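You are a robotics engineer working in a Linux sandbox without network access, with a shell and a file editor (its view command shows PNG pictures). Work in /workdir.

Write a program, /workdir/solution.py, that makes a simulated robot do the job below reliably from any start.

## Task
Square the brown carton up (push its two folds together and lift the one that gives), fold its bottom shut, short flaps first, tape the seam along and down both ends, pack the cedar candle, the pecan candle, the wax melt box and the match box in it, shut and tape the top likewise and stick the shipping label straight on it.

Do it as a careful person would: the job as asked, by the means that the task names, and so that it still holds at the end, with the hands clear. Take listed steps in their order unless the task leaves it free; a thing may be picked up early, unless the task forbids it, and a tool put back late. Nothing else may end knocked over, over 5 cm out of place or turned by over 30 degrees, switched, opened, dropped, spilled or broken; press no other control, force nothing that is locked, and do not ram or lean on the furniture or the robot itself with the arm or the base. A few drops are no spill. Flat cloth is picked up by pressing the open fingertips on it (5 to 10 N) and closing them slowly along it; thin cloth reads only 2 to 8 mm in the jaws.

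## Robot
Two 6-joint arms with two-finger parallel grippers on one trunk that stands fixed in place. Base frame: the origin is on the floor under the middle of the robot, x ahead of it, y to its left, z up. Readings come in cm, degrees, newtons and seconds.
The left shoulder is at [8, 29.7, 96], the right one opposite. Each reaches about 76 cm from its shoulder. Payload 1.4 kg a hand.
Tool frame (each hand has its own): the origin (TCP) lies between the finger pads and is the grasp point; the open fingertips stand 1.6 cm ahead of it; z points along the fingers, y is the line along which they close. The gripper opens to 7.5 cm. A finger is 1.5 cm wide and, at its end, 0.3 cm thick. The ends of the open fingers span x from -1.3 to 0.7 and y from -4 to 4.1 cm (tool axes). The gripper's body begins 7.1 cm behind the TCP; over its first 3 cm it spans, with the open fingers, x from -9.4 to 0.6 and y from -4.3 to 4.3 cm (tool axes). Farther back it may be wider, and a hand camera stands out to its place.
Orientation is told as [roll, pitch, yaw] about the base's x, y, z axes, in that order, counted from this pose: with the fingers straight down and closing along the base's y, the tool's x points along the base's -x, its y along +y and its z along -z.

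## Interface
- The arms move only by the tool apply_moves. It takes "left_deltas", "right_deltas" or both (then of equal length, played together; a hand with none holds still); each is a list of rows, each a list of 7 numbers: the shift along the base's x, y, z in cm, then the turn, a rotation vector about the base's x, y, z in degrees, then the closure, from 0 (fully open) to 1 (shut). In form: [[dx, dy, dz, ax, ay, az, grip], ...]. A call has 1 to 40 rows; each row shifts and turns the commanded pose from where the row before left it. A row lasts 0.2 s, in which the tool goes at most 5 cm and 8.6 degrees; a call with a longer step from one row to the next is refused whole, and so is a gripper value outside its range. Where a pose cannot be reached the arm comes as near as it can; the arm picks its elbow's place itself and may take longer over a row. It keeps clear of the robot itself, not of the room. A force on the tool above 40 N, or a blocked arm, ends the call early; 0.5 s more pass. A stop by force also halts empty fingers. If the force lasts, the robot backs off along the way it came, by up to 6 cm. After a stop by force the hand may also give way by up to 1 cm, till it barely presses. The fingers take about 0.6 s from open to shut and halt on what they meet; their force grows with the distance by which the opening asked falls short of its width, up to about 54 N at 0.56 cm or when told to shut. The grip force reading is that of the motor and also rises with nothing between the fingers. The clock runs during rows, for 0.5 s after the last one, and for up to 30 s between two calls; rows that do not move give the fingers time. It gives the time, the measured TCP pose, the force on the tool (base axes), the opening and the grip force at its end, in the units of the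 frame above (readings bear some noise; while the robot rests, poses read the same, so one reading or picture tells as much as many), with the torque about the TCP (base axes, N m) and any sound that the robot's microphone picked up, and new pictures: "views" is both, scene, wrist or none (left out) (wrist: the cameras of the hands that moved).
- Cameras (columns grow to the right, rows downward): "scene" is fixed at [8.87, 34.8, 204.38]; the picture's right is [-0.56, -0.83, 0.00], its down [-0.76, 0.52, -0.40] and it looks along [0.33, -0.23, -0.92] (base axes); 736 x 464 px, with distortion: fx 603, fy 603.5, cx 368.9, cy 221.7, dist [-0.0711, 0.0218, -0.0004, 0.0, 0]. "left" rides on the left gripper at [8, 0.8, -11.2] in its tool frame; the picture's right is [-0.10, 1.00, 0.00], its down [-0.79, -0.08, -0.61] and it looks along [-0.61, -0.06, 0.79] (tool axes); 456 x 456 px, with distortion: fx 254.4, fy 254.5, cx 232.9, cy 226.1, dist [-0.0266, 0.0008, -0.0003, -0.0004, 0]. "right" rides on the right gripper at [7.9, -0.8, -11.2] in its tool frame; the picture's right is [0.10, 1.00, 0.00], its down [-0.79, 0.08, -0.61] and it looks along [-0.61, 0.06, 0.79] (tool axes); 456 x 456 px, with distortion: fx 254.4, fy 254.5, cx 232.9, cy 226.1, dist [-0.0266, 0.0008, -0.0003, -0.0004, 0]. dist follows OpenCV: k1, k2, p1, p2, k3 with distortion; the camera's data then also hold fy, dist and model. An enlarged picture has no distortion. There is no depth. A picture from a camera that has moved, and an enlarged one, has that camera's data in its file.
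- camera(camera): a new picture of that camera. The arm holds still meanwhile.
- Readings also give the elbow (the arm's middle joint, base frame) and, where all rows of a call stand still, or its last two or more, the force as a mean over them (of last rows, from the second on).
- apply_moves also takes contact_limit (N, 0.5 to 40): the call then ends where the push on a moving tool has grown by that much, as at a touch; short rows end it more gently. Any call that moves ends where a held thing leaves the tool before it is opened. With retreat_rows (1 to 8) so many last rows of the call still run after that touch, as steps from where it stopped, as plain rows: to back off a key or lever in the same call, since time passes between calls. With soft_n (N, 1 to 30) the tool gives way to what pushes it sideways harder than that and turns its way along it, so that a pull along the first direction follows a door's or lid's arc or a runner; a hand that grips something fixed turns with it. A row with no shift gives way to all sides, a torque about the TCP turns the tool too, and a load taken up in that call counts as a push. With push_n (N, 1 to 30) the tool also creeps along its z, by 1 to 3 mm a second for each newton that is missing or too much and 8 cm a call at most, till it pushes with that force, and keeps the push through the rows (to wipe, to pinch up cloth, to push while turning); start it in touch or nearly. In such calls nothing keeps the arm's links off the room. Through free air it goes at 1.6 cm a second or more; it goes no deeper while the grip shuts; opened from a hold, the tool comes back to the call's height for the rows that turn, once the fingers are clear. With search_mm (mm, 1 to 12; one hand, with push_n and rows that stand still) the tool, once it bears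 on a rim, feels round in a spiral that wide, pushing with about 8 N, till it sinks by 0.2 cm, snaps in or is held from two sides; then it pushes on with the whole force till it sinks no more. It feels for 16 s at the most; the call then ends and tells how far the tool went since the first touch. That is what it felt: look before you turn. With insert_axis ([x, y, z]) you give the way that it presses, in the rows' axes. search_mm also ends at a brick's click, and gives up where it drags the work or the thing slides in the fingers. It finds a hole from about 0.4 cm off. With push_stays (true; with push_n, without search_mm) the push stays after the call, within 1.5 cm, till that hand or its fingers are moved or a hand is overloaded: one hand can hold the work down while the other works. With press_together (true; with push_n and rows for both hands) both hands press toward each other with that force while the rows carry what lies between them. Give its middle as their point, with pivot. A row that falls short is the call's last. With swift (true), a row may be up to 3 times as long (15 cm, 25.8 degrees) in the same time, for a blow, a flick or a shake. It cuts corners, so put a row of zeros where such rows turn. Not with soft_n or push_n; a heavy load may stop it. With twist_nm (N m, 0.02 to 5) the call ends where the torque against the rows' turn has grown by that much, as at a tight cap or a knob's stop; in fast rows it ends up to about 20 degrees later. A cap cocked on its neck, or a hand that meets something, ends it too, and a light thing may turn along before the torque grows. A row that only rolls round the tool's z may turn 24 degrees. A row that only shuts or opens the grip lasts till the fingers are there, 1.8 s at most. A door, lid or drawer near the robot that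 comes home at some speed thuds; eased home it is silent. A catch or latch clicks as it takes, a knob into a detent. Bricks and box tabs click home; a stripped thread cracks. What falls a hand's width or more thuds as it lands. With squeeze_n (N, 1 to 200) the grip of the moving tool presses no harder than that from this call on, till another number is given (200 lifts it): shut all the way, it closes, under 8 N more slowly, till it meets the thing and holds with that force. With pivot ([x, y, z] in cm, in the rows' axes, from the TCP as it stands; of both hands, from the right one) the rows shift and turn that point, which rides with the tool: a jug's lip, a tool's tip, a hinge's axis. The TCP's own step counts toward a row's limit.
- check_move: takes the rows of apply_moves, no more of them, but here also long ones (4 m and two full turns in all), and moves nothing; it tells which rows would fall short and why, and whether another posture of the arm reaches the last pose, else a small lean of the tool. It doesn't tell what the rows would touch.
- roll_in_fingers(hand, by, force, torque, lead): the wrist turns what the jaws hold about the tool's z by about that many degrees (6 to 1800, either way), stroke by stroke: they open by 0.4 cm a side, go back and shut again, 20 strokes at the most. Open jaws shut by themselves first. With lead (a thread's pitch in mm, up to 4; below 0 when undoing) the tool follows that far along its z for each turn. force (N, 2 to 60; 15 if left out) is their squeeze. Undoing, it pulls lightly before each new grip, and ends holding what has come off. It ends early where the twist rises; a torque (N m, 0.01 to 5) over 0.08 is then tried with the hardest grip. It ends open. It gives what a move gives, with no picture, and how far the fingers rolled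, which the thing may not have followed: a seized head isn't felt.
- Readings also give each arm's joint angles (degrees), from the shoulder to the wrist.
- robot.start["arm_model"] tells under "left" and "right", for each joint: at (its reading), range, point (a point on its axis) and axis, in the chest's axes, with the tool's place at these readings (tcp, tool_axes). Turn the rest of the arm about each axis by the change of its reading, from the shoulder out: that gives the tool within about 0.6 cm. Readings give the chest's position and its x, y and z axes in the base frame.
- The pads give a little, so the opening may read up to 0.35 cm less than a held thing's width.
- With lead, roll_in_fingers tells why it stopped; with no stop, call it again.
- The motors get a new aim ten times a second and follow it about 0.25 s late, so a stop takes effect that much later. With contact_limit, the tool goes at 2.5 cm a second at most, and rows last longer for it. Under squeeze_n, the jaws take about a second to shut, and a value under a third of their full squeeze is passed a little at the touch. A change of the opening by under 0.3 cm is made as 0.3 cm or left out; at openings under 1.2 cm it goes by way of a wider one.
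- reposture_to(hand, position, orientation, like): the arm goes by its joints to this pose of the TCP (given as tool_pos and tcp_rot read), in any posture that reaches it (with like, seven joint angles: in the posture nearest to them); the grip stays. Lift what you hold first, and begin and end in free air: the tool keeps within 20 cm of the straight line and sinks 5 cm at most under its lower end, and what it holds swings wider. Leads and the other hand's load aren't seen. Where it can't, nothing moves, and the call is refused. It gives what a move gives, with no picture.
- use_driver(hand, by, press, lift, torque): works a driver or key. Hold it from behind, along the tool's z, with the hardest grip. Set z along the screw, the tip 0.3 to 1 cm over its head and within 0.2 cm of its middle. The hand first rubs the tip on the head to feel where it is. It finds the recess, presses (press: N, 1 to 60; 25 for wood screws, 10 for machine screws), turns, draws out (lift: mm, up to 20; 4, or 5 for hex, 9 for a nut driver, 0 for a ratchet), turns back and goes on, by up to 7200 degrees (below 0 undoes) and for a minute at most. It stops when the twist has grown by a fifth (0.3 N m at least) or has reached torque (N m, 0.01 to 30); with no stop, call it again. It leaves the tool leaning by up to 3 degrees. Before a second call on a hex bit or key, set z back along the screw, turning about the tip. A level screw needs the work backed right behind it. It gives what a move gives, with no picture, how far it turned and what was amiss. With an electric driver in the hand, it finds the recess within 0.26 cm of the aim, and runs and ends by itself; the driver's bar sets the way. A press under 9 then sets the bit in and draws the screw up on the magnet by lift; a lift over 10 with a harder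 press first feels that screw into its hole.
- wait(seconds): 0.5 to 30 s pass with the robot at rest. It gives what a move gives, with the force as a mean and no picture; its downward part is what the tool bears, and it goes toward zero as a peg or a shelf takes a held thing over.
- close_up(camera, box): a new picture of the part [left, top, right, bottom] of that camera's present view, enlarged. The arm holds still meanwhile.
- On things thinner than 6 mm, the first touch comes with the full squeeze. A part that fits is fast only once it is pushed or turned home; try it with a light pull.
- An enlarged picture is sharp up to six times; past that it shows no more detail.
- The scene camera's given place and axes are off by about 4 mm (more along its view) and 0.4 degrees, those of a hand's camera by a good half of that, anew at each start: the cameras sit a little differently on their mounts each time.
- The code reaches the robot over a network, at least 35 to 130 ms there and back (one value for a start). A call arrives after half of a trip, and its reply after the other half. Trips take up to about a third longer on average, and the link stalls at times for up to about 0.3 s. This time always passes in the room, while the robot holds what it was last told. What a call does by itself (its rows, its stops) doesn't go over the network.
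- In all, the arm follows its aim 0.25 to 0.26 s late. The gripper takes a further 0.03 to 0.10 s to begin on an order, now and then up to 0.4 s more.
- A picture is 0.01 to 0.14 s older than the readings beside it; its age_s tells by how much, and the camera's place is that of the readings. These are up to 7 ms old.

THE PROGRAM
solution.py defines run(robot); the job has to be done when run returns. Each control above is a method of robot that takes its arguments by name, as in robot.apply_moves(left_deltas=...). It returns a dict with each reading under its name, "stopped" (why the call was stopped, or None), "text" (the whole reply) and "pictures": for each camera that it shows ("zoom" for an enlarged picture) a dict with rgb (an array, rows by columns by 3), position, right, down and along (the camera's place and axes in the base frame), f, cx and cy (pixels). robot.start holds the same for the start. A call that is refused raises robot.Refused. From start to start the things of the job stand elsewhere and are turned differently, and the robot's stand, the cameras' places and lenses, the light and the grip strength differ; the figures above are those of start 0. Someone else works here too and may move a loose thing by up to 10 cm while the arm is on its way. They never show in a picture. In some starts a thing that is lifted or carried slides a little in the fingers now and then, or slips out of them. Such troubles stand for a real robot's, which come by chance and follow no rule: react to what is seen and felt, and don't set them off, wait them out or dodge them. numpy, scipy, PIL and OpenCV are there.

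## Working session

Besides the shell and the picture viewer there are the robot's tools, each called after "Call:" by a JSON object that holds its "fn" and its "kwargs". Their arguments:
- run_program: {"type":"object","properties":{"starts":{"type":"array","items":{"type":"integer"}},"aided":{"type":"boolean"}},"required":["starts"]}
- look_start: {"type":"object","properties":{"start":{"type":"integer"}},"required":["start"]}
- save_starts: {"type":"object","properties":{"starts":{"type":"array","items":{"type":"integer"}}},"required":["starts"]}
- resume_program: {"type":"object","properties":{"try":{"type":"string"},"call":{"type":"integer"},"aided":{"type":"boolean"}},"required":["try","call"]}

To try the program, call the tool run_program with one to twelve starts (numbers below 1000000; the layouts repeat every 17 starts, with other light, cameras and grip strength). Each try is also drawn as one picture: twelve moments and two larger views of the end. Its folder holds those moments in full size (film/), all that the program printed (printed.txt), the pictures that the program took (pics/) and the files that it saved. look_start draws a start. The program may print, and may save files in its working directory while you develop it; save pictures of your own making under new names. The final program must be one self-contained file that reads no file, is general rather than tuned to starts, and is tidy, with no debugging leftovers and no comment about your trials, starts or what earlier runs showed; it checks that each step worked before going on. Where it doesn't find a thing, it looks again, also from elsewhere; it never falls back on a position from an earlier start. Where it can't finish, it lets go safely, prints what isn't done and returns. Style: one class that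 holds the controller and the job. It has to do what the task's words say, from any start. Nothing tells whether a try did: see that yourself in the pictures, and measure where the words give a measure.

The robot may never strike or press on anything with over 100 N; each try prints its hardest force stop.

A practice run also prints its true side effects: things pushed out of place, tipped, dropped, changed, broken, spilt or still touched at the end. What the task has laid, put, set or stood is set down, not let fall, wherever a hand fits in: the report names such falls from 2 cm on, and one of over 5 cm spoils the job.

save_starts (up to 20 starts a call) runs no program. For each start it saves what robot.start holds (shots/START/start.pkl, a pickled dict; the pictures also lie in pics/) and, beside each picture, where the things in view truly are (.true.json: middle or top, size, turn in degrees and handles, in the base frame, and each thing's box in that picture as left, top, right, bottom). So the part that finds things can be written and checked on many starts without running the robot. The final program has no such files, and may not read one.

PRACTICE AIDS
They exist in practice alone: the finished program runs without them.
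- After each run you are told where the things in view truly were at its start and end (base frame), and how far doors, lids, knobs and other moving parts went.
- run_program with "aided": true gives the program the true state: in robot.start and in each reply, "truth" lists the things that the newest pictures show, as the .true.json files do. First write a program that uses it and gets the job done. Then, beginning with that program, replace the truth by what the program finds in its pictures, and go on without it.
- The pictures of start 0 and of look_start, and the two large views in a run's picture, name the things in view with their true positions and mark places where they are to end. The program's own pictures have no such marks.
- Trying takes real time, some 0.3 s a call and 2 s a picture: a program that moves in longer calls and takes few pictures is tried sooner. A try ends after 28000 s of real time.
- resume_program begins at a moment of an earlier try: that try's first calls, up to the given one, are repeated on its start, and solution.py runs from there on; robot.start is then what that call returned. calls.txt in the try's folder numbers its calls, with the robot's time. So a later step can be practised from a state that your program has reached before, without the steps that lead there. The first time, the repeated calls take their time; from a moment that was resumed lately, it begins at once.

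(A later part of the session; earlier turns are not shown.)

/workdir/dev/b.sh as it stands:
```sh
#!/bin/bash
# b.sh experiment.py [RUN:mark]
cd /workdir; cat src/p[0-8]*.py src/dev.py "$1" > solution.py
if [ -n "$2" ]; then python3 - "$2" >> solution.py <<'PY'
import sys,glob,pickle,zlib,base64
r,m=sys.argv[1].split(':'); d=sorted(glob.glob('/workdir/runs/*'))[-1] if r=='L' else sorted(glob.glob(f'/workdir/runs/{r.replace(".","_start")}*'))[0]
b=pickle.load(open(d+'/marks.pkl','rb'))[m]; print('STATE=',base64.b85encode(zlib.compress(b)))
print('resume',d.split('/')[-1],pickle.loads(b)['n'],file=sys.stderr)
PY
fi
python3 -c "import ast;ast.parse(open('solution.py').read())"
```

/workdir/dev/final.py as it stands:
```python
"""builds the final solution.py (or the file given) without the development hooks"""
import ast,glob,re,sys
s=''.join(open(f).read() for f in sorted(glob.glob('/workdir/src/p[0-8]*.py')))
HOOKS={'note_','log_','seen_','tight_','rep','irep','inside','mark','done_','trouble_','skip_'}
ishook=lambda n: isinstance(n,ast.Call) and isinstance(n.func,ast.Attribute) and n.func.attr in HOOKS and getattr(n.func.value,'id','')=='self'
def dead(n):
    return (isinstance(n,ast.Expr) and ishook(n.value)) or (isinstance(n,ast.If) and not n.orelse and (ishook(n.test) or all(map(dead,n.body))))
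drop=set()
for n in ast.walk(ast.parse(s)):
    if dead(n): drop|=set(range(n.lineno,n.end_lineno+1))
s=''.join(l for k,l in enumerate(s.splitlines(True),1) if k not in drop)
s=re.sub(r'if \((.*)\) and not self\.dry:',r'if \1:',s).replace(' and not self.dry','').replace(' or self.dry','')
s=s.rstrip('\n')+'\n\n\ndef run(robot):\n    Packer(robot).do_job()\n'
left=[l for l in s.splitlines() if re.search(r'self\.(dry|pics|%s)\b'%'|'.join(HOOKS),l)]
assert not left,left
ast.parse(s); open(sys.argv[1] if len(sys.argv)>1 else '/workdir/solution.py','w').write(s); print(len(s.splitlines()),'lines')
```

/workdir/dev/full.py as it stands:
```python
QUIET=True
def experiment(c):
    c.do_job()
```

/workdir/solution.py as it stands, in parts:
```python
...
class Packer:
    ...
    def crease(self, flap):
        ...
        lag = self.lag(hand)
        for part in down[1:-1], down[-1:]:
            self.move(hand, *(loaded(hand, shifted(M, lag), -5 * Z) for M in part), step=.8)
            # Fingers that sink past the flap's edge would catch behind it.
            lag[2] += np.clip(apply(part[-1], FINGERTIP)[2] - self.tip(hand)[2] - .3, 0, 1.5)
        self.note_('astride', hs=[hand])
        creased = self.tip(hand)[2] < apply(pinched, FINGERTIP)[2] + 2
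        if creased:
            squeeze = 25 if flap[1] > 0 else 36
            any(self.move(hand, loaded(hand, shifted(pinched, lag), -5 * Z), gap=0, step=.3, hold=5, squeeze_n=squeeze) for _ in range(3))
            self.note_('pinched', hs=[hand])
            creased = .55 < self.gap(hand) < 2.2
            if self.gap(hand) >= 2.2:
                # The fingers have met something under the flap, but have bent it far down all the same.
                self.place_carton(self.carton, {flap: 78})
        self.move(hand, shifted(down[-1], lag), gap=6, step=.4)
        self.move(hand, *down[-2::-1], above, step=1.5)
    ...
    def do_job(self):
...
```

```bash
cd /workdir && sed -n 14,24p src/dev.py | cut -c1-220; cat > dev/e1.py <<'E'
def experiment(c):
    c.stop=4; c.do_job()
E
dev/b.sh dev/e1.py 103.230:s3; sed -i 's/squeeze = 25 if flap\[1\] > 0 else 36/squeeze = 25/' solution.py
```

```text
    def __init__(s,robot):
        s.T={}; s.now={}; s.n=0; s.dry=type(robot).__name__=='Dry'; s.log=[]; s.marks={}; s.robot=robot
        if 'STATE' in globals():
            import base64,zlib; s.__dict__.update(pickle.loads(zlib.decompress(base64.b85decode(STATE))))
        else: s.note(robot.start); super().__init__(robot)
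        if s.dry: robot.ctl=s
        s.__dict__.setdefault('upto',0); s.__dict__.setdefault('card',CARD_TINT); s.setbacks=0; s.__dict__.setdefault('label_hold',None); s.__dict__.setdefault('unsure',set()); s.brief=[]; s.t0=time.time(); s.stop=99; s.
    def skip_(s,k): return k<s.upto or k>=s.stop
    def done_(s,k):
        s.upto=k+1; s.mark(f's{k+1}'); s.brief.append(f"s{k+1}={s.n}/{s.reply['t']:.0f}")
        if k==1 and s.T and not s.dry: s.report_survey()resume 103_start230 81
```

Call:
{"fn": "resume_program", "kwargs": {"try": "103_start230", "call": 81, "aided": true}}

```text
start 230: the program ran to its end; ended at 391 s after 106 calls; force stops 0; side effects: none; picture: runs/105_start230/film.png
truly, at the start (base frame, cm): brown carton middle [36.5, 6.6, 76.2], turned -102.0 degrees; cedar candle middle [45.5, 34.4, 78.3], turned -91.0 degrees; brown carton inside top [32.1, 7.5, 83.6], turned -102.0 degrees; pecan candle middle [37.5, 25.6, 78.3], turned -91.0 degrees; wax melt box middle [45.5, 25.4, 77.8], turned -91.0 degrees; match box middle [37.5, 34.7, 77.5], turned -91.0 degrees; shipping label middle [39.3, -30.5, 83.5], turned -116.0 degrees; brown carton back bottom flap middle [25.0, -5.8, 77.1], turned to 0.0 degrees (shut 90.0, open 0.0); brown carton back wall middle [33.6, -7.6, 77.1], turned to 178.0 degrees (shut 90.0, open 0.0); brown carton front bottom flap middle [27.9, 8.4, 76.2], turned to 0.0 degrees (shut 90.0, open 0.0); order tray middle [41.4, 30.0, 76.6], turned -91.0 degrees; brown carton left bottom flap middle [29.0, 11.5, 76.8], turned to 0.0 degrees (shut 90.0, open 0.0); brown carton back top flap middle [42.2, -9.3, 77.1], turned to 0.0 degrees (shut 90.0, open 0.0); brown carton left wall middle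 [37.2, 9.8, 76.8], turned to 2.0 degrees (shut 90.0, open 0.0); brown carton front top flap middle [45.1, 4.9, 76.2], turned to 0.0 degrees (shut 90.0, open 0.0); brown carton left top flap middle [45.4, 8.1, 76.8], turned to 0.0 degrees (shut 90.0, open 0.0)
truly, at the end (base frame, cm): brown carton middle [32.4, 0.8, 88.4], turned -145.0 degrees; cedar candle middle [45.5, 34.4, 78.3], turned -91.0 degrees; brown carton inside top [36.7, -5.2, 92.9], turned -145.0 degrees; pecan candle middle [37.5, 25.6, 78.3], turned -91.0 degrees; wax melt box middle [45.5, 25.4, 77.8], turned -91.0 degrees; match box middle [37.5, 34.7, 77.5], turned -91.0 degrees; shipping label middle [39.3, -30.5, 83.5], turned -116.0 degrees; brown carton back bottom flap middle [39.6, -8.9, 95.9], turned to 48.7 degrees (shut 90.0, open 0.0); brown carton right bottom flap middle [31.1, -9.2, 93.3], turned to 87.3 degrees (shut 90.0, open 0.0); brown carton front bottom flap middle [34.0, -1.4, 95.9], turned to 47.7 degrees (shut 90.0, open 0.0); brown carton left bottom flap middle [42.5, -1.2, 93.1], turned to 89.3 degrees (shut 90.0, open 0.0); brown carton back wall middle [41.2, -11.2, 88.4], turned to 89.4 degrees (shut 90.0, open 0.0); brown carton right wall middle [28.1, -11.4, 88.4], turned to 90.6 degrees (shut 90.0, open 0.0); brown carton left wall middle [45.5, 1.0, 88.4], turned to 90.6 degrees (shut 90.0, open 0.0); brown carton right top flap middle [28.1, -11.3, 80.0], turned to -0.1 degrees (shut 90.0, open 0.0); brown carton back top flap middle [41.1, -11.1, 79.6], turned to 1.0 degrees (shut 90.0, open 0.0)
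truly, parts that move: brown carton back bottom flap turns from 90 (shut) to 0 (open) degrees: 0 at the start, -1.2 to 90.3 on the way, 48.7 at the end; brown carton back wall turns from 90 (shut) to 0 (open) degrees: 178 at the start, 45 to 178 on the way, 89.4 at the end; brown carton front bottom flap turns from 90 (shut) to 0 (open) degrees: 0 at the start, 0 to 90.3 on the way, 47.7 at the end; brown carton left bottom flap turns from 90 (shut) to 0 (open) degrees: 0 at the start, -0.1 to 172 on the way, 89.3 at the end; brown carton back top flap turns from 90 (shut) to 0 (open) degrees: 0 at the start, -1.1 to 7 on the way, 1 at the end; brown carton left wall turns from 90 (shut) to 0 (open) degrees: 2 at the start, 2 to 135 on the way, 90.6 at the end; brown carton front top flap turns from 90 (shut) to 0 (open) degrees: 0 at the start, -1.9 to 7.8 on the way, 1.7 at the end; brown carton left top flap turns from 90 (shut) to 0 (open) degrees: 0 at the start, 0 to 2.8 on the way, 1.3 at the end
<work on the carton: [39.0 -4.0 88.4]36 2.1> <hold: [0.0 -1.6 -3.0]-1 1.3> <pinch: [40 15 15 32 15 15] > #85 saw q0.71/1  err[0.2 0.2 0.0]-0,-0 | 
<skew: [] 0.4> #96 saw q0.94/1  err[0.2 0.1 0.0]-0,0 | w85 K[39.9 -3.6 88.4] x71
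<draw the carton square: [] 1.2> #100 saw q0.91/1  err[0.2 0.1 0.0]-0,0 | 
#106 saw q0.92/1  err[0.3 0.1 0.0]-0,1 | w90 K[39.2 -4.2 88.4] x37
<fold left left: [-4 150 5 20 0] 0.6 0.6> #112 saw q0.88/1  err[0.3 0.1 0.0]-0,1 | K[39.1 -4.2 88.4]
<flap: [56 2] 6.8 6.1> #121 saw q0.88/1 lb56 err[0.2 0.1 0.1]-0,0 | lb56 w89 K[39.3 -4.2 88.4]
<crease left: [4 7 -45 180] 0.7 -0.4> #126 saw q0.88/2 lb56 err[0.7 0.3 0.0]1,-2 | K[39.2 -4.2 88.4]
#134 saw q0.86/2  err[0.3 0.2 0.0]-0,-1 | lb101 w87 K[39.5 -4.0 88.4] x35
<fold right right: [0 0 5 12 0] 0.4 1.1> #138 saw q0.84/1  err[0.2 0.1 0.0]-0,-0 | K[39.4 -4.0 88.4] x34
<flap: [54 51] 5.2 5.0> #147 saw q0.79/1 rb54 err[0.2 0.0 0.1]-0,-0 | lb89 rb56 K[38.0 -4.4 88.4]
<crease right: [4 0 12 180] 0.3 1.3> #152 saw q0.80/2 rb54 err[0.3 0.1 0.1]-1,-0 | 
#160 saw q0.78/2  err[0.3 0.1 0.0]-0,0 | rb81 K[37.0 -5.0 88.4]
<fold front left: [0 0 5 12 0] 1.1 0.0> #164 saw q0.84/1  err[0.2 0.1 0.0]-1,0 | 
<flap: [48 -8] 5.2 4.7> #173 saw q0.84/1 fb48 err[0.3 0.1 0.0]-1,0 | fb50 rb85 K[36.8 -4.9 88.4]
<fold back right: [-6 300 5 5 0] -1.3 -0.2> #178 saw q0.83/1 fb48 err[0.3 0.1 0.0]-0,1 | 
<flap: [50 17] 5.5 4.9> #187 saw q0.90/1 fb48 bb50 err[0.2 0.1 0.0]-0,0 | bb49 fb48 rb87 w91 K[36.8 -5.2 88.4] x35

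@s4=187 t391 The carton is packed, taped and labelled.
s4=187/391 real 270
```

```bash
cd /workdir && dev/b.sh dev/e1.py 103.230:e1; grep -n "def place_carton" -A10 src/p*.py | cut -c1-170
```

```text
src/p1_ctl.py:57:    def place_carton(self, K, folds=None, angle=None):
src/p1_ctl.py-58-        """Notes the carton's pose, and such of its flaps' angles and its walls' angle as have changed."""
src/p1_ctl.py-59-        self.carton, self.folds, self.angle = K, {**self.folds, **(folds or {})}, angle or self.angle
src/p1_ctl.py-60-        self.world.update(carton_plates(K, self.folds, self.angle))
src/p1_ctl.py-61-
src/p1_ctl.py-62-    def place_item(self, name, M):
src/p1_ctl.py-63-        """Notes where the thing stands: on the tray, or on the table beside it."""
src/p1_ctl.py-64-        half = ITEMS[name][2] / 2
src/p1_ctl.py-65-        beside = 'tray' in self.world and box_gap(np.array([[*M[:2, 3], TRAY, 0]]), self.world['tray']) > 2
src/p1_ctl.py-66-        M = pose((*M[:2, 3], (TABLE if beside else TRAY) + half[2]), M[:3, :3])
src/p1_ctl.py-67-        self.items[name], self.world['item ' + name] = M, (M, half[1:] if 'candle' in name else half)resume 103_start230 305
```

Call:
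{"fn": "resume_program", "kwargs": {"try": "103_start230", "call": 305, "aided": true}}

```text
start 230: the program ran to its end; ended at 809 s after 82 calls; force stops 0; side effects: none; picture: runs/106_start230/film.png
truly, at the start (base frame, cm): brown carton middle [36.5, 6.6, 76.2], turned -102.0 degrees; cedar candle middle [45.5, 34.4, 78.3], turned -91.0 degrees; brown carton inside top [32.1, 7.5, 83.6], turned -102.0 degrees; pecan candle middle [37.5, 25.6, 78.3], turned -91.0 degrees; wax melt box middle [45.5, 25.4, 77.8], turned -91.0 degrees; match box middle [37.5, 34.7, 77.5], turned -91.0 degrees; shipping label middle [39.3, -30.5, 83.5], turned -116.0 degrees; brown carton back bottom flap middle [25.0, -5.8, 77.1], turned to 0.0 degrees (shut 90.0, open 0.0); brown carton back wall middle [33.6, -7.6, 77.1], turned to 178.0 degrees (shut 90.0, open 0.0); brown carton front bottom flap middle [27.9, 8.4, 76.2], turned to 0.0 degrees (shut 90.0, open 0.0); order tray middle [41.4, 30.0, 76.6], turned -91.0 degrees; brown carton left bottom flap middle [29.0, 11.5, 76.8], turned to 0.0 degrees (shut 90.0, open 0.0); brown carton back top flap middle [42.2, -9.3, 77.1], turned to 0.0 degrees (shut 90.0, open 0.0); brown carton left wall middle [37.2, 9.8, 76.8], turned to 2.0 degrees (shut 90.0, open 0.0); brown carton front top flap middle [45.1, 4.9, 76.2], turned to 0.0 degrees (shut 90.0, open 0.0); brown carton left top flap middle [45.4, 8.1, 76.8], turned to 0.0 degrees (shut 90.0, open 0.0)
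truly, at the end (base frame, cm): brown carton middle [34.7, 1.9, 88.4], turned -147.0 degrees; cedar candle middle [45.5, 34.4, 78.3], turned -91.0 degrees; brown carton inside top [38.7, -4.3, 92.8], turned -147.0 degrees; pecan candle middle [37.5, 25.6, 78.3], turned -91.0 degrees; wax melt box middle [45.5, 25.4, 77.8], turned -91.0 degrees; match box middle [37.5, 34.7, 77.5], turned -91.0 degrees; shipping label middle [39.3, -30.5, 83.5], turned -116.0 degrees; brown carton back bottom flap middle [41.4, -8.2, 95.8], turned to 49.3 degrees (shut 90.0, open 0.0); brown carton front bottom flap middle [36.2, -0.4, 95.9], turned to 49.0 degrees (shut 90.0, open 0.0); brown carton right bottom flap middle [32.9, -8.0, 93.0], turned to 91.0 degrees (shut 90.0, open 0.0); brown carton left bottom flap middle [44.7, -0.6, 93.1], turned to 89.2 degrees (shut 90.0, open 0.0); brown carton right wall middle [29.8, -10.1, 88.4], turned to 90.6 degrees (shut 90.0, open 0.0); brown carton back wall middle [42.9, -10.5, 88.3], turned to 89.4 degrees (shut 90.0, open 0.0); brown carton left wall middle [47.8, 1.5, 88.4], turned to 90.6 degrees (shut 90.0, open 0.0); brown carton right top flap middle [29.8, -10.0, 80.0], turned to 0.1 degrees (shut 90.0, open 0.0); brown carton back top flap middle [42.6, -10.0, 79.6], turned to 8.6 degrees (shut 90.0, open 0.0)
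truly, parts that move: brown carton back bottom flap turns from 90 (shut) to 0 (open) degrees: 0 at the start, -1.2 to 90.4 on the way, 49.3 at the end; brown carton back wall turns from 90 (shut) to 0 (open) degrees: 178 at the start, 88.9 to 178 on the way, 89.4 at the end; brown carton front bottom flap turns from 90 (shut) to 0 (open) degrees: 0 at the start, 0 to 90.3 on the way, 49 at the end; brown carton left bottom flap turns from 90 (shut) to 0 (open) degrees: 0 at the start, 0 to 172 on the way, 89.2 at the end; brown carton back top flap turns from 90 (shut) to 0 (open) degrees: 0 at the start, -0.3 to 19 on the way, 8.6 at the end; brown carton left wall turns from 90 (shut) to 0 (open) degrees: 2 at the start, 2 to 91.1 on the way, 90.6 at the end; brown carton front top flap turns from 90 (shut) to 0 (open) degrees: 0 at the start, -5.3 to 8.2 on the way, 0.9 at the end; brown carton left top flap turns from 90 (shut) to 0 (open) degrees: 0 at the start, 0 to 2.5 on the way, 1.3 at the end
<work on the carton: [39.0 -4.0 88.4]36 2.1> <fold front left: [0 10 5 12 0] 1.0 -0.1> #307 saw q0.87/1 lb82 rb84 fb12 err[0.2 0.1 0.1]-0,0 | lb80 K[42.6 -7.9 88.4] x35
<flap: [12 12] 5.2 5.3> #316 saw q0.81/1 lb82 rb84 fb12 err[0.1 0.1 0.1]-0,-0 | fb11 K[45.4 -12.1 88.4]
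<flap: [82 29] 5.5 4.8> #319 saw q0.82/1 lb82 rb84 fb12 err[0.1 0.1 0.1]-0,-0 | 
<flap: [80 56] 5.2 5.2> #320 saw q0.82/1 lb74 rb80 fb12 err[0.2 0.1 0.1]-0,-1 | 
<hold: [0.0 0.0 2.0]0 0.7> <pinch: [32 75 75 32 0 0] > #324 saw q0.82/1 lb74 rb72 fb12 err[0.2 0.1 0.1]-0,-1 | lb80
<skew: [] -1.6> #335 saw q0.81/1 lb74 rb72 fb12 err[0.2 0.1 0.1]-0,0 | w89 K[39.5 -4.0 88.4] x36
<crease left: [2 14 -25 180] 0.4 -1.1> #341 saw q0.84/1 lb74 rb72 fb12 err[0.2 0.1 0.1]-0,0 | fb11
#348 saw q0.83/1 rb72 fb12 err[0.2 0.1 0.1]-0,1 | lb104 w87 K[40.1 -3.8 88.4] x33
<crease right: [4 7 12 180] 0.3 1.0> #353 saw q0.73/1 rb72 fb12 err[0.2 0.1 0.1]-0,0 | bt8 K[40.2 -3.8 88.4]
#360 saw q0.81/1 fb12 err[0.2 0.1 0.1]-0,1 | lb89 rb93 K[39.2 -4.5 88.4] x30
<fold front left: [0 0 5 12 0] 1.1 0.2> #364 saw q0.83/1 fb12 err[0.2 0.0 0.1]-1,1 | 
<flap: [49 -6] 4.6 4.0> #373 saw q0.78/1 fb49 err[0.2 0.0 0.1]-1,1 | bt9 fb50 rb91 K[38.8 -3.9 88.4]
<fold back right: [-6 300 5 5 0] -1.3 -0.2> #378 saw q0.81/1 fb49 err[0.2 0.0 0.1]-1,1 | 
<flap: [50 16] 5.3 4.7> #387 saw q0.87/1 fb49 bb50 err[0.2 0.1 0.1]-0,0 | bb49 fb49 w91 K[38.8 -4.3 88.4] x33

@s4=387 t809 The carton is packed, taped and labelled.
s4=387/809 real 222
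```

```bash
cd /workdir && cat > dev/e1.py <<'E'
def experiment(c):
    c.do_job()
E
dev/b.sh dev/e1.py 103.226:s12; grep -a "@s9=" -A60 runs/103_start226/log.txt | awk '/@s10=/{exit} 1' | cut -c1-170
```

```text
@s9=503 t988 <work on the carton: [45.0 -1.0 81.3]36 2.8> <hold: [0.0 0.0 2.0]0 2.0> <pinch: [32 60 60 40 0 0] > #509 saw q0.69/3  err[0.4 -0.3 0.0]-1,-0 | bb90 lb90 K[41
<skew: [] 1.8> #520 saw q0.86/1  err[0.4 -0.4 0.0]-0,-0 | K[45.3 -0.7 81.2] x39
<fold left left: [-4 150 5 20 0] 0.6 0.6> #524 saw q0.85/1  err[0.4 -0.4 0.1]-0,-0 | K[45.3 -0.8 81.2]
<flap: [60 13] 5.4 5.3> #533 saw q0.78/1 lt60 err[0.4 -0.4 0.0]-0,0 | bb90 lt60 K[45.3 -0.7 81.2]
<crease left: [4 7 -25 180] 0.9 -86.4> #537 saw q0.82/1 lt60 err[0.4 -0.4 0.0]-0,-0 | 
#544 saw q0.83/1  err[0.4 -0.4 0.0]-0,-0 | lt84 K[44.9 -0.5 81.2] x35
<fold right right: [0 0 5 12 0] 0.5 1.1> #548 saw q0.83/1  err[0.4 -0.4 0.0]-0,-0 | rb90
<flap: [44 43] 5.3 5.4> #557 saw q0.82/1 rt44 err[0.4 -0.3 0.0]-0,-0 | rt48 K[44.4 -0.9 81.2]
<crease right: [4 0 0 180] 1.1 1.3> #562 saw q0.80/1 rt44 err[0.5 -0.3 0.0]-0,0 | 
<flap: [77 34] 6.0 5.7> #571 saw q0.88/1 rt77 err[0.5 -0.3 0.1]0,-0 | K[44.1 -1.3 81.2] x34
<crease right: [-4 0 0 0] 1.1 1.3> #574 saw q0.82/1 rt77 err[0.5 -0.3 0.0]0,-0 | bb90 fb90 lt84 rb90 rt75
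<flap: [79 31] 6.0 5.5> #583 saw q0.88/1 rt79 err[0.5 -0.3 0.1]-0,-1 | K[43.8 -1.4 81.2]
<fold front right: [0 330 10 20 0] -0.3 0.2> #586 saw q0.83/1 rt79 err[0.5 -0.3 0.1]0,-1 | fb90 lb90 rt78
<flap: [12 12] 5.5 5.6> #596 saw q0.76/2 rt79 ft12 err[0.5 -0.3 0.1]-0,-1 | bb90 ft12 w88 K[43.8 -1.3 81.2]
<flap: [84 40] 6.3 5.6> #599 saw q0.90/1 lt84 rt79 ft12 err[0.5 -0.3 0.1]-0,-0 | x35
<flap: [79 31] 6.2 5.8> #600 saw q0.90/1 lt84 rt79 ft12 err[0.5 -0.3 0.1]-0,-0 | 
<fold front right: [0 330 10 20 0] -0.5 0.3> #602 saw q0.86/1 lt84 rt79 ft12 err[0.5 -0.3 0.1]-1,-1 | fb90 ft12 lb90 rt78 x34
<flap: [26 25] 5.4 5.4> #612 saw q0.78/2 lt84 rt79 ft26 err[0.4 -0.3 0.1]-1,-0 | bb90 ft25 lt86 rt80 w89 K[44.2 -2.0 81.2]
<flap: [86 40] 5.7 5.2> #615 saw q0.90/1 lt86 rt79 ft26 err[0.4 -0.3 0.1]-0,0 | x33
<flap: [82 30] 5.9 5.4> #616 saw q0.90/1 lt86 rt82 ft26 err[0.4 -0.3 0.1]-0,0 | 
<fold front right: [0 330 10 20 0] -0.4 0.3> #618 saw q0.85/1 lt86 rt82 ft26 err[0.4 -0.3 0.1]-1,-0 | fb90 ft25 lb90 lt86 rt80 x34
<flap: [47 47] 5.3 5.3> #628 saw q0.79/2 lt86 rt82 ft47 err[0.4 -0.3 0.1]-0,-0 | bb90 ft47 lt88 rt85 w88
<fold back left: [0 0 5 12 0] -0.2 -0.4> #632 saw q0.89/1 lt86 rt82 ft47 err[0.4 -0.3 0.1]-0,-0 | lb90
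<flap: [49 -20] 4.9 3.9> #641 saw q0.85/1 lt86 rt82 ft47 bt49 err[0.5 -0.3 0.1]0,-1 | bt48 fb90 ft37 lt87 rt88 w89 K[43.2 -1.4 81.2] x31
resume 103_start226 748
```

Call:
{"fn": "resume_program", "kwargs": {"try": "103_start226", "call": 748, "aided": true}}

```text
start 226: the program ran to its end; ended at 1664 s after 56 calls; force stops 0; side effects: none; picture: runs/107_start226/film.png
truly, at the start (base frame, cm): brown carton middle [46.2, 3.0, 76.2], turned -92.0 degrees; cedar candle middle [62.0, 29.4, 78.3], turned -91.0 degrees; brown carton inside top [41.7, 3.2, 83.6], turned -92.0 degrees; pecan candle middle [54.0, 20.6, 78.3], turned -91.0 degrees; wax melt box middle [62.0, 20.4, 77.8], turned -91.0 degrees; match box middle [54.0, 29.7, 77.5], turned -91.0 degrees; shipping label middle [49.3, -35.9, 83.5], turned -118.0 degrees; brown carton back bottom flap middle [36.8, -11.1, 77.1], turned to 0.0 degrees (shut 90.0, open 0.0); brown carton right bottom flap middle [37.1, -14.4, 76.4], turned to -0.0 degrees (shut 90.0, open 0.0); brown carton front bottom flap middle [37.5, 3.4, 76.2], turned to 0.0 degrees (shut 90.0, open 0.0); brown carton left bottom flap middle [38.0, 6.6, 76.8], turned to 0.0 degrees (shut 90.0, open 0.0); brown carton back wall middle [45.6, -11.5, 77.1], turned to 178.0 degrees (shut 90.0, open 0.0); brown carton right wall middle [45.4, -14.7, 76.4], turned to 2.0 degrees (shut 90.0, open 0.0); brown carton left wall middle [46.3, 6.3, 76.8], turned to 2.0 degrees (shut 90.0, open 0.0); brown carton back top flap middle [54.3, -11.8, 77.1], turned to 0.0 degrees (shut 90.0, open 0.0); brown carton right top flap middle [53.8, -15.1, 76.4], turned to -0.0 degrees (shut 90.0, open 0.0)
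truly, at the end (base frame, cm): brown carton middle [47.1, -7.7, 81.2], turned -148.0 degrees; pecan candle middle [40.6, -4.6, 78.6], turned -148.0 degrees; shipping label middle [41.5, 0.7, 86.5], turned -56.0 degrees; red tape gun middle [51.6, 45.7, 78.9], turned -3.0 degrees; brown carton back wall middle [38.8, 4.7, 81.2], turned to 91.3 degrees (shut 90.0, open 0.0); teal t-shirt middle [49.1, 63.9, 79.1], its own corners (two of the hem, then the upper outer ends) [[45.9, 62.8, 76.9], [48.5, 62.2, 76.1], [54.9, 55.3, 76.1], [46.4, 73.9, 76.2]], the middle of its top edge [53.4, 65.6, 76.2], 21% lying open; brown carton back top flap middle [40.8, 1.6, 86.3], turned to 90.2 degrees (shut 90.0, open 0.0); order tray middle [57.9, 25.0, 76.6], turned -91.0 degrees; brown carton left top flap middle [48.9, 2.2, 85.9], turned to 89.9 degrees (shut 90.0, open 0.0)
truly, parts that move: brown carton back bottom flap turns from 90 (shut) to 0 (open) degrees: 0 at the start, 0 to 90.4 on the way, 90 at the end; brown carton right bottom flap turns from 90 (shut) to 0 (open) degrees: -0 at the start, -0 to 172 on the way, 89.7 at the end; brown carton front bottom flap turns from 90 (shut) to 0 (open) degrees: 0 at the start, -0.4 to 90.4 on the way, 90 at the end; brown carton left bottom flap turns from 90 (shut) to 0 (open) degrees: 0 at the start, -0.1 to 172 on the way, 89.7 at the end; brown carton back wall turns from 90 (shut) to 0 (open) degrees: 178 at the start, 45 to 178 on the way, 91.3 at the end; brown carton right wall turns from 90 (shut) to 0 (open) degrees: 2 at the start, 2 to 135 on the way, 88.7 at the end; brown carton left wall turns from 90 (shut) to 0 (open) degrees: 2 at the start, 2 to 135 on the way, 88.7 at the end; brown carton back top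 flap turns from 90 (shut) to 0 (open) degrees: 0 at the start, -0.5 to 90.3 on the way, 90.2 at the end
<work on the carton: [45.0 -1.0 81.3]36 2.8> <take the label: [25 -1 0] 1.2> <label: [49.8 -36.2 83.5]152 11.3> #761 saw q0.79/1 lt86 rt82 err[0.4 -0.3 0.1]-0,0 | bb90 rb90
<held: [86] 0.3 0.0 1.0> <press the label on: [315 0 15] 3.7> 
@s13=779 t1578 <press the label on: [270 0 15] 3.7> #784 saw q0.86/1 lt86 rt82 err[0.5 -0.3 0.0]-0,-0 | fb90 lb90 K[43.0 -1.5 81.2] x33
#791 saw q0.83/1 lt86 rt82 err[0.4 -0.3 0.0]-0,0 | rb90 K[42.9 -1.5 81.2] x32
#797 saw q0.88/1 lt86 rt82 err[0.5 -0.3 0.0]-0,-0 | lb90 K[43.0 -1.5 81.2] x33
#803 saw q0.87/1 lt86 rt82 err[0.4 -0.3 0.1]-0,0 | 
<label: [42.0 0.2 86.6]34 12.3> <label lies: [-0.1 -0.2 0.0]2 0.0> 
@s14=804 t1663 The carton is packed, taped and labelled.
s13=779/1578 s14=804/1663 real 207
```

```bash
cd /workdir && rm -rf bak/src_107 && cp -r src bak/src_107 && diff -r bak/src_100 src; dev/b.sh dev/full.py && timeout 550 dev/dall.sh 0 5 9 14 >/dev/null 2>&1; for i in 0 5 9 14; do echo $i $(grep -ac "Could not" /tmp/d$i.txt) $(grep -ac "packed, taped" /tmp/d$i.txt); done; python3 dev/final.py && python3 dev/lint.py solution.py
```

```text
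diff -r bak/src_100/p3_open.py src/p3_open.py
158a159,161
>             if self.angle > 10 or self.span() > 18.1:
>                 # Fingertips that sit beside the creases have farther to go.
>                 run(pushing(135, 5, 1), hold=3)
diff -r bak/src_100/p5_fold.py src/p5_fold.py
67c67,68
<             any(self.move(hand, loaded(hand, shifted(pinched, lag), -5 * Z), gap=0, step=.3, hold=5, squeeze_n=25) for _ in range(3))
---
>             squeeze = 25 if flap[1] > 0 else 36
>             any(self.move(hand, loaded(hand, shifted(pinched, lag), -5 * Z), gap=0, step=.3, hold=5, squeeze_n=squeeze) for _ in range(3))
91a93
>             long_ones_open = all(self.folds.get(long, 0) < 20 for long in flaps[2:])
92a95
>                 # A short flap that has sprung back bars the long ones' way.
96c99,100
<             elif self.folds[flap] < 15 and all(self.folds.get(long, 0) < 20 for long in flaps[2:]):
---
>                     self.folds[short] -= 8 * long_ones_open
>             elif self.folds[flap] < 15 and long_ones_open:
diff -r bak/src_100/p8_job.py src/p8_job.py
42a43
>         middle, normal = face.mean(0), np.linalg.svd(face - face.mean(0))[2][2]
45c46
<                 self.look_over(camera, face.mean(0), 24)
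---
>                 self.look_over(camera, middle, 24)
46a48,50
>             edge_on = abs(unit(picture['position'] - middle) @ normal) < sin(20)
>             if edge_on and camera == 'scene':
>                 continue
0 0 1
5 0 1
9 0 1
14 0 1
2517 lines
unused in spot {'self'}
unused in best {'self'}
unused in fold_pose {'self'}
unused in pinch_pose {'self'}
unused in attempt {'self'}
undefined attrs set() unread set()
long lines 0 139
```

Call:
{"fn": "run_program", "kwargs": {"starts": [231,232,233,234,235,236,237,238,239,240,241,242]}}

```text
start 231: the program ran to its end; ended at 1602 s after 808 calls; force stops 0; side effects: none; picture: runs/108_start231/film.png
truly, at the start (base frame, cm): brown carton middle [48.9, 3.5, 76.2], turned -86.0 degrees; cedar candle middle [59.3, 21.6, 78.3], turned 171.0 degrees; brown carton inside top [44.4, 3.2, 83.6], turned -86.0 degrees; pecan candle middle [51.6, 30.6, 78.3], turned 171.0 degrees; wax melt box middle [50.4, 22.7, 77.8], turned 171.0 degrees; match box middle [60.7, 29.4, 77.5], turned 171.0 degrees; shipping label middle [50.9, -29.9, 83.5], turned -87.0 degrees; label feeder middle [53.5, -29.8, 79.7], turned -87.0 degrees; teal t-shirt middle [49.1, 68.9, 79.1], its own corners (two of the hem, then the upper outer ends) [[45.9, 67.8, 76.9], [48.5, 67.1, 76.1], [54.9, 60.3, 76.1], [46.4, 78.9, 76.2]], the middle of its top edge [53.5, 70.6, 76.2], 21% lying open; brown carton right bottom flap middle [41.8, -14.7, 76.4], turned to -0.0 degrees (shut 90.0, open 0.0); red tape gun middle [54.9, 45.6, 78.9], turned 7.0 degrees; brown carton back bottom flap middle [41.1, -11.5, 77.1], turned to 0.0 degrees (shut 90.0, open 0.0); brown carton right wall middle [50.1, -14.2, 76.4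], turned to 2.0 degrees (shut 90.0, open 0.0); brown carton back wall middle [49.9, -10.9, 77.1], turned to 178.0 degrees (shut 90.0, open 0.0); order tray middle [55.5, 26.2, 76.6], turned 171.0 degrees
truly, at the end (base frame, cm): brown carton middle [49.4, -6.5, 81.2], turned -141.0 degrees; shipping label middle [42.9, 1.3, 86.5], turned -50.0 degrees; label feeder middle [53.5, -29.8, 79.7], turned -87.0 degrees; red tape gun middle [53.6, 45.5, 78.9], turned 6.0 degrees; brown carton right wall middle [36.4, -7.6, 81.2], turned to 89.6 degrees (shut 90.0, open 0.0); brown carton right top flap middle [39.3, -5.2, 85.9], turned to 90.0 degrees (shut 90.0, open 0.0); order tray middle [55.5, 26.2, 76.6], turned 171.0 degrees; brown carton back wall middle [39.9, 4.9, 81.2], turned to 90.4 degrees (shut 90.0, open 0.0); brown carton back top flap middle [42.3, 2.1, 86.3], turned to 90.3 degrees (shut 90.0, open 0.0); brown carton front top flap middle [47.1, -3.7, 86.3], turned to 90.2 degrees (shut 90.0, open 0.0); brown carton right bottom flap middle [39.3, -5.2, 76.5], turned to 89.7 degrees (shut 90.0, open 0.0); brown carton left top flap middle [50.1, 3.6, 85.9], turned to 90.0 degrees (shut 90.0, open 0.0); teal t-shirt middle [49.1, 68.9, 79.1], its own corners (two of the hem, then the upper outer ends) [[45.9, 67.8, 76.9], [48.5, 67.1, 76.1], [54.9, 60.3, 76.1], [46.4, 78.9, 76.2]], the middle of its top edge [53.5, 70.6, 76.2], 21% lying open; brown carton left wall middle [52.9, 6.0, 81.2], turned to 89.6 degrees (shut 90.0, open 0.0)
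truly, parts that move: brown carton right bottom flap turns from 90 (shut) to 0 (open) degrees: -0 at the start, -0 to 172 on the way, 89.7 at the end; brown carton back bottom flap turns from 90 (shut) to 0 (open) degrees: 0 at the start, 0 to 90.4 on the way, 90 at the end; brown carton right wall turns from 90 (shut) to 0 (open) degrees: 2 at the start, 2 to 135 on the way, 89.6 at the end; brown carton back wall turns from 90 (shut) to 0 (open) degrees: 178 at the start, 45 to 178 on the way, 90.4 at the end; brown carton left bottom flap turns from 90 (shut) to 0 (open) degrees: 0 at the start, -0.1 to 172 on the way, 89.7 at the end; brown carton front bottom flap turns from 90 (shut) to 0 (open) degrees: 0 at the start, 0 to 90.4 on the way, 90 at the end; brown carton left wall turns from 90 (shut) to 0 (open) degrees: 2 at the start, 2 to 135 on the way, 89.6 at the end; brown carton left top flap turns from 90 (shut) to 0 (open) degrees: 0 at the start, -2.5 to 160 on the way, 90 at the end
The carton is packed, taped and labelled.

start 232: the program ran to its end; ended at 1549 s after 761 calls; force stops 0; side effects: none; picture: runs/108_start232/film.png
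truly, at the start (base frame, cm): brown carton middle [39.1, 0.1, 76.2], turned -81.0 degrees; cedar candle middle [52.7, 29.9, 78.3], turned -86.0 degrees; brown carton inside top [34.7, -0.6, 83.6], turned -81.0 degrees; pecan candle middle [45.5, 20.4, 78.3], turned -86.0 degrees; wax melt box middle [53.5, 20.9, 77.8], turned -86.0 degrees; match box middle [44.7, 29.5, 77.5], turned -86.0 degrees; shipping label middle [41.3, -33.6, 83.5], turned -62.0 degrees; label feeder middle [43.6, -32.4, 79.7], turned -62.0 degrees; order tray middle [49.0, 25.1, 76.6], turned -86.0 degrees; brown carton left wall middle [38.6, 3.3, 76.8], turned to 2.0 degrees (shut 90.0, open 0.0); brown carton left bottom flap middle [30.3, 2.1, 76.8], turned to 0.0 degrees (shut 90.0, open 0.0); brown carton left top flap middle [46.9, 4.6, 76.8], turned to 0.0 degrees (shut 90.0, open 0.0); red tape gun middle [45.7, 43.5, 78.9], turned 0.0 degrees; brown carton front bottom flap middle [30.4, -1.2, 76.2], turned to 0.0 degrees (shut 90.0, open 0.0); brown carton right bottom flap middle [33.5, -18.7, 76.4], turned to -0.0 degrees (shut 90.0, open 0.0); brown carton back bottom flap middle [32.6, -15.5, 77.1], turned to 0.0 degrees (shut 90.0, open 0.0)
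truly, at the end (base frame, cm): brown carton middle [45.1, -8.5, 81.2], turned -147.0 degrees; shipping label middle [39.6, -0.2, 86.5], turned -57.0 degrees; label feeder middle [43.6, -32.4, 79.7], turned -62.0 degrees; red tape gun middle [44.3, 43.2, 78.9], turned 0.0 degrees; order tray middle [49.0, 25.1, 76.6], turned -86.0 degrees; brown carton right wall middle [32.0, -8.2, 81.2], turned to 89.3 degrees (shut 90.0, open 0.0); brown carton right top flap middle [35.1, -6.2, 85.9], turned to 89.9 degrees (shut 90.0, open 0.0); teal t-shirt middle [39.1, 63.9, 79.1], its own corners (two of the hem, then the upper outer ends) [[35.9, 62.8, 76.9], [38.5, 62.1, 76.1], [44.9, 55.3, 76.1], [36.4, 73.9, 76.2]], the middle of its top edge [43.5, 65.6, 76.2], 21% lying open; brown carton front top flap middle [43.0, -5.4, 86.3], turned to 90.2 degrees (shut 90.0, open 0.0); brown carton back wall middle [36.8, 3.8, 81.2], turned to 90.7 degrees (shut 90.0, open 0.0); brown carton back top flap middle [38.8, 0.7, 86.3], turned to 90.3 degrees (shut 90.0, open 0.0); brown carton left top flap middle [46.8, 1.4, 85.9], turned to 89.9 degrees (shut 90.0, open 0.0)
truly, parts that move: brown carton left wall turns from 90 (shut) to 0 (open) degrees: 2 at the start, 2 to 135 on the way, 89.3 at the end; brown carton left bottom flap turns from 90 (shut) to 0 (open) degrees: 0 at the start, -0.1 to 172 on the way, 89.7 at the end; brown carton left top flap turns from 90 (shut) to 0 (open) degrees: 0 at the start, 0 to 161.5 on the way, 89.9 at the end; brown carton front bottom flap turns from 90 (shut) to 0 (open) degrees: 0 at the start, -0.1 to 90.4 on the way, 90 at the end; brown carton right bottom flap turns from 90 (shut) to 0 (open) degrees: -0 at the start, -0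 to 172 on the way, 89.7 at the end; brown carton back bottom flap turns from 90 (shut) to 0 (open) degrees: 0 at the start, -1.2 to 90.5 on the way, 90 at the end; brown carton right wall turns from 90 (shut) to 0 (open) degrees: 2 at the start, 2 to 135 on the way, 89.3 at the end; brown carton back wall turns from 90 (shut) to 0 (open) degrees: 178 at the start, 45 to 178 on the way, 90.7 at the end
The carton is packed, taped and labelled.

start 233: the program ran to its end; ended at 1932 s after 935 calls; force stops 0; side effects: none; picture: runs/108_start233/film.png
truly, at the start (base frame, cm): brown carton middle [43.2, 10.8, 76.2], turned -79.0 degrees; cedar candle middle [50.2, 31.3, 78.3], turned 163.0 degrees; brown carton inside top [38.8, 10.0, 83.6], turned -79.0 degrees; pecan candle middle [43.7, 41.4, 78.3], turned 163.0 degrees; wax melt box middle [41.5, 33.7, 77.8], turned 163.0 degrees; match box middle [52.5, 39.0, 77.5], turned 163.0 degrees; shipping label middle [47.6, -23.4, 83.5], turned -68.0 degrees; brown carton back bottom flap middle [37.3, -5.0, 77.1], turned to 0.0 degrees (shut 90.0, open 0.0); brown carton front bottom flap middle [34.6, 9.2, 76.2], turned to 0.0 degrees (shut 90.0, open 0.0); order tray middle [47.0, 36.5, 76.6], turned 163.0 degrees; brown carton left bottom flap middle [34.4, 12.5, 76.8], turned to 0.0 degrees (shut 90.0, open 0.0); brown carton left wall middle [42.6, 14.0, 76.8], turned to 2.0 degrees (shut 90.0, open 0.0); brown carton back wall middle [45.9, -3.4, 77.1], turned to 178.0 degrees (shut 90.0, open 0.0); brown carton left top flap middle [50.8, 15.6, 76.8], turned to 0.0 degrees (shut 90.0, open 0.0); brown carton front top flap middle [51.8, 12.5, 76.2], turned to 0.0 degrees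 (shut 90.0, open 0.0); brown carton back top flap middle [54.5, -1.7, 77.1], turned to 0.0 degrees (shut 90.0, open 0.0)
truly, at the end (base frame, cm): brown carton middle [49.4, -6.7, 81.2], turned -146.0 degrees; shipping label middle [43.6, 1.4, 86.5], turned -55.0 degrees; order tray middle [47.0, 36.4, 76.6], turned 163.0 degrees; label feeder middle [50.0, -22.5, 79.7], turned -68.0 degrees; brown carton right wall middle [36.4, -6.5, 81.2], turned to 90.6 degrees (shut 90.0, open 0.0); brown carton right top flap middle [39.5, -4.5, 85.7], turned to 93.1 degrees (shut 90.0, open 0.0); red tape gun middle [52.6, 55.2, 79.0], turned 0.0 degrees; brown carton back wall middle [41.1, 5.7, 81.2], turned to 89.4 degrees (shut 90.0, open 0.0); brown carton back top flap middle [43.2, 2.6, 86.3], turned to 90.3 degrees (shut 90.0, open 0.0); brown carton front top flap middle [47.3, -3.6, 86.3], turned to 90.3 degrees (shut 90.0, open 0.0); brown carton left top flap middle [51.0, 3.5, 85.9], turned to 90.0 degrees (shut 90.0, open 0.0)
truly, parts that move: brown carton back bottom flap turns from 90 (shut) to 0 (open) degrees: 0 at the start, 0 to 90.4 on the way, 90 at the end; brown carton front bottom flap turns from 90 (shut) to 0 (open) degrees: 0 at the start, -0.2 to 90.4 on the way, 90 at the end; brown carton left bottom flap turns from 90 (shut) to 0 (open) degrees: 0 at the start, -0.3 to 172 on the way, 89.7 at the end; brown carton left wall turns from 90 (shut) to 0 (open) degrees: 2 at the start, 2 to 135 on the way, 90.6 at the end; brown carton back wall turns from 90 (shut) to 0 (open) degrees: 178 at the start, 45 to 178 on the way, 89.4 at the end; brown carton left top flap turns from 90 (shut) to 0 (open) degrees: 0 at the start, -2.5 to 134.4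 on the way, 90 at the end; brown carton front top flap turns from 90 (shut) to 0 (open) degrees: 0 at the start, -2.4 to 90.5 on the way, 90.3 at the end; brown carton back top flap turns from 90 (shut) to 0 (open) degrees: 0 at the start, -0.1 to 90.5 on the way, 90.3 at the end
Could not fold the top shut: the front flap does not stay folded.
The carton is packed, taped and labelled.

start 234: the program ran to its end; ended at 1588 s after 796 calls; force stops 0; side effects: none; picture: runs/108_start234/film.png
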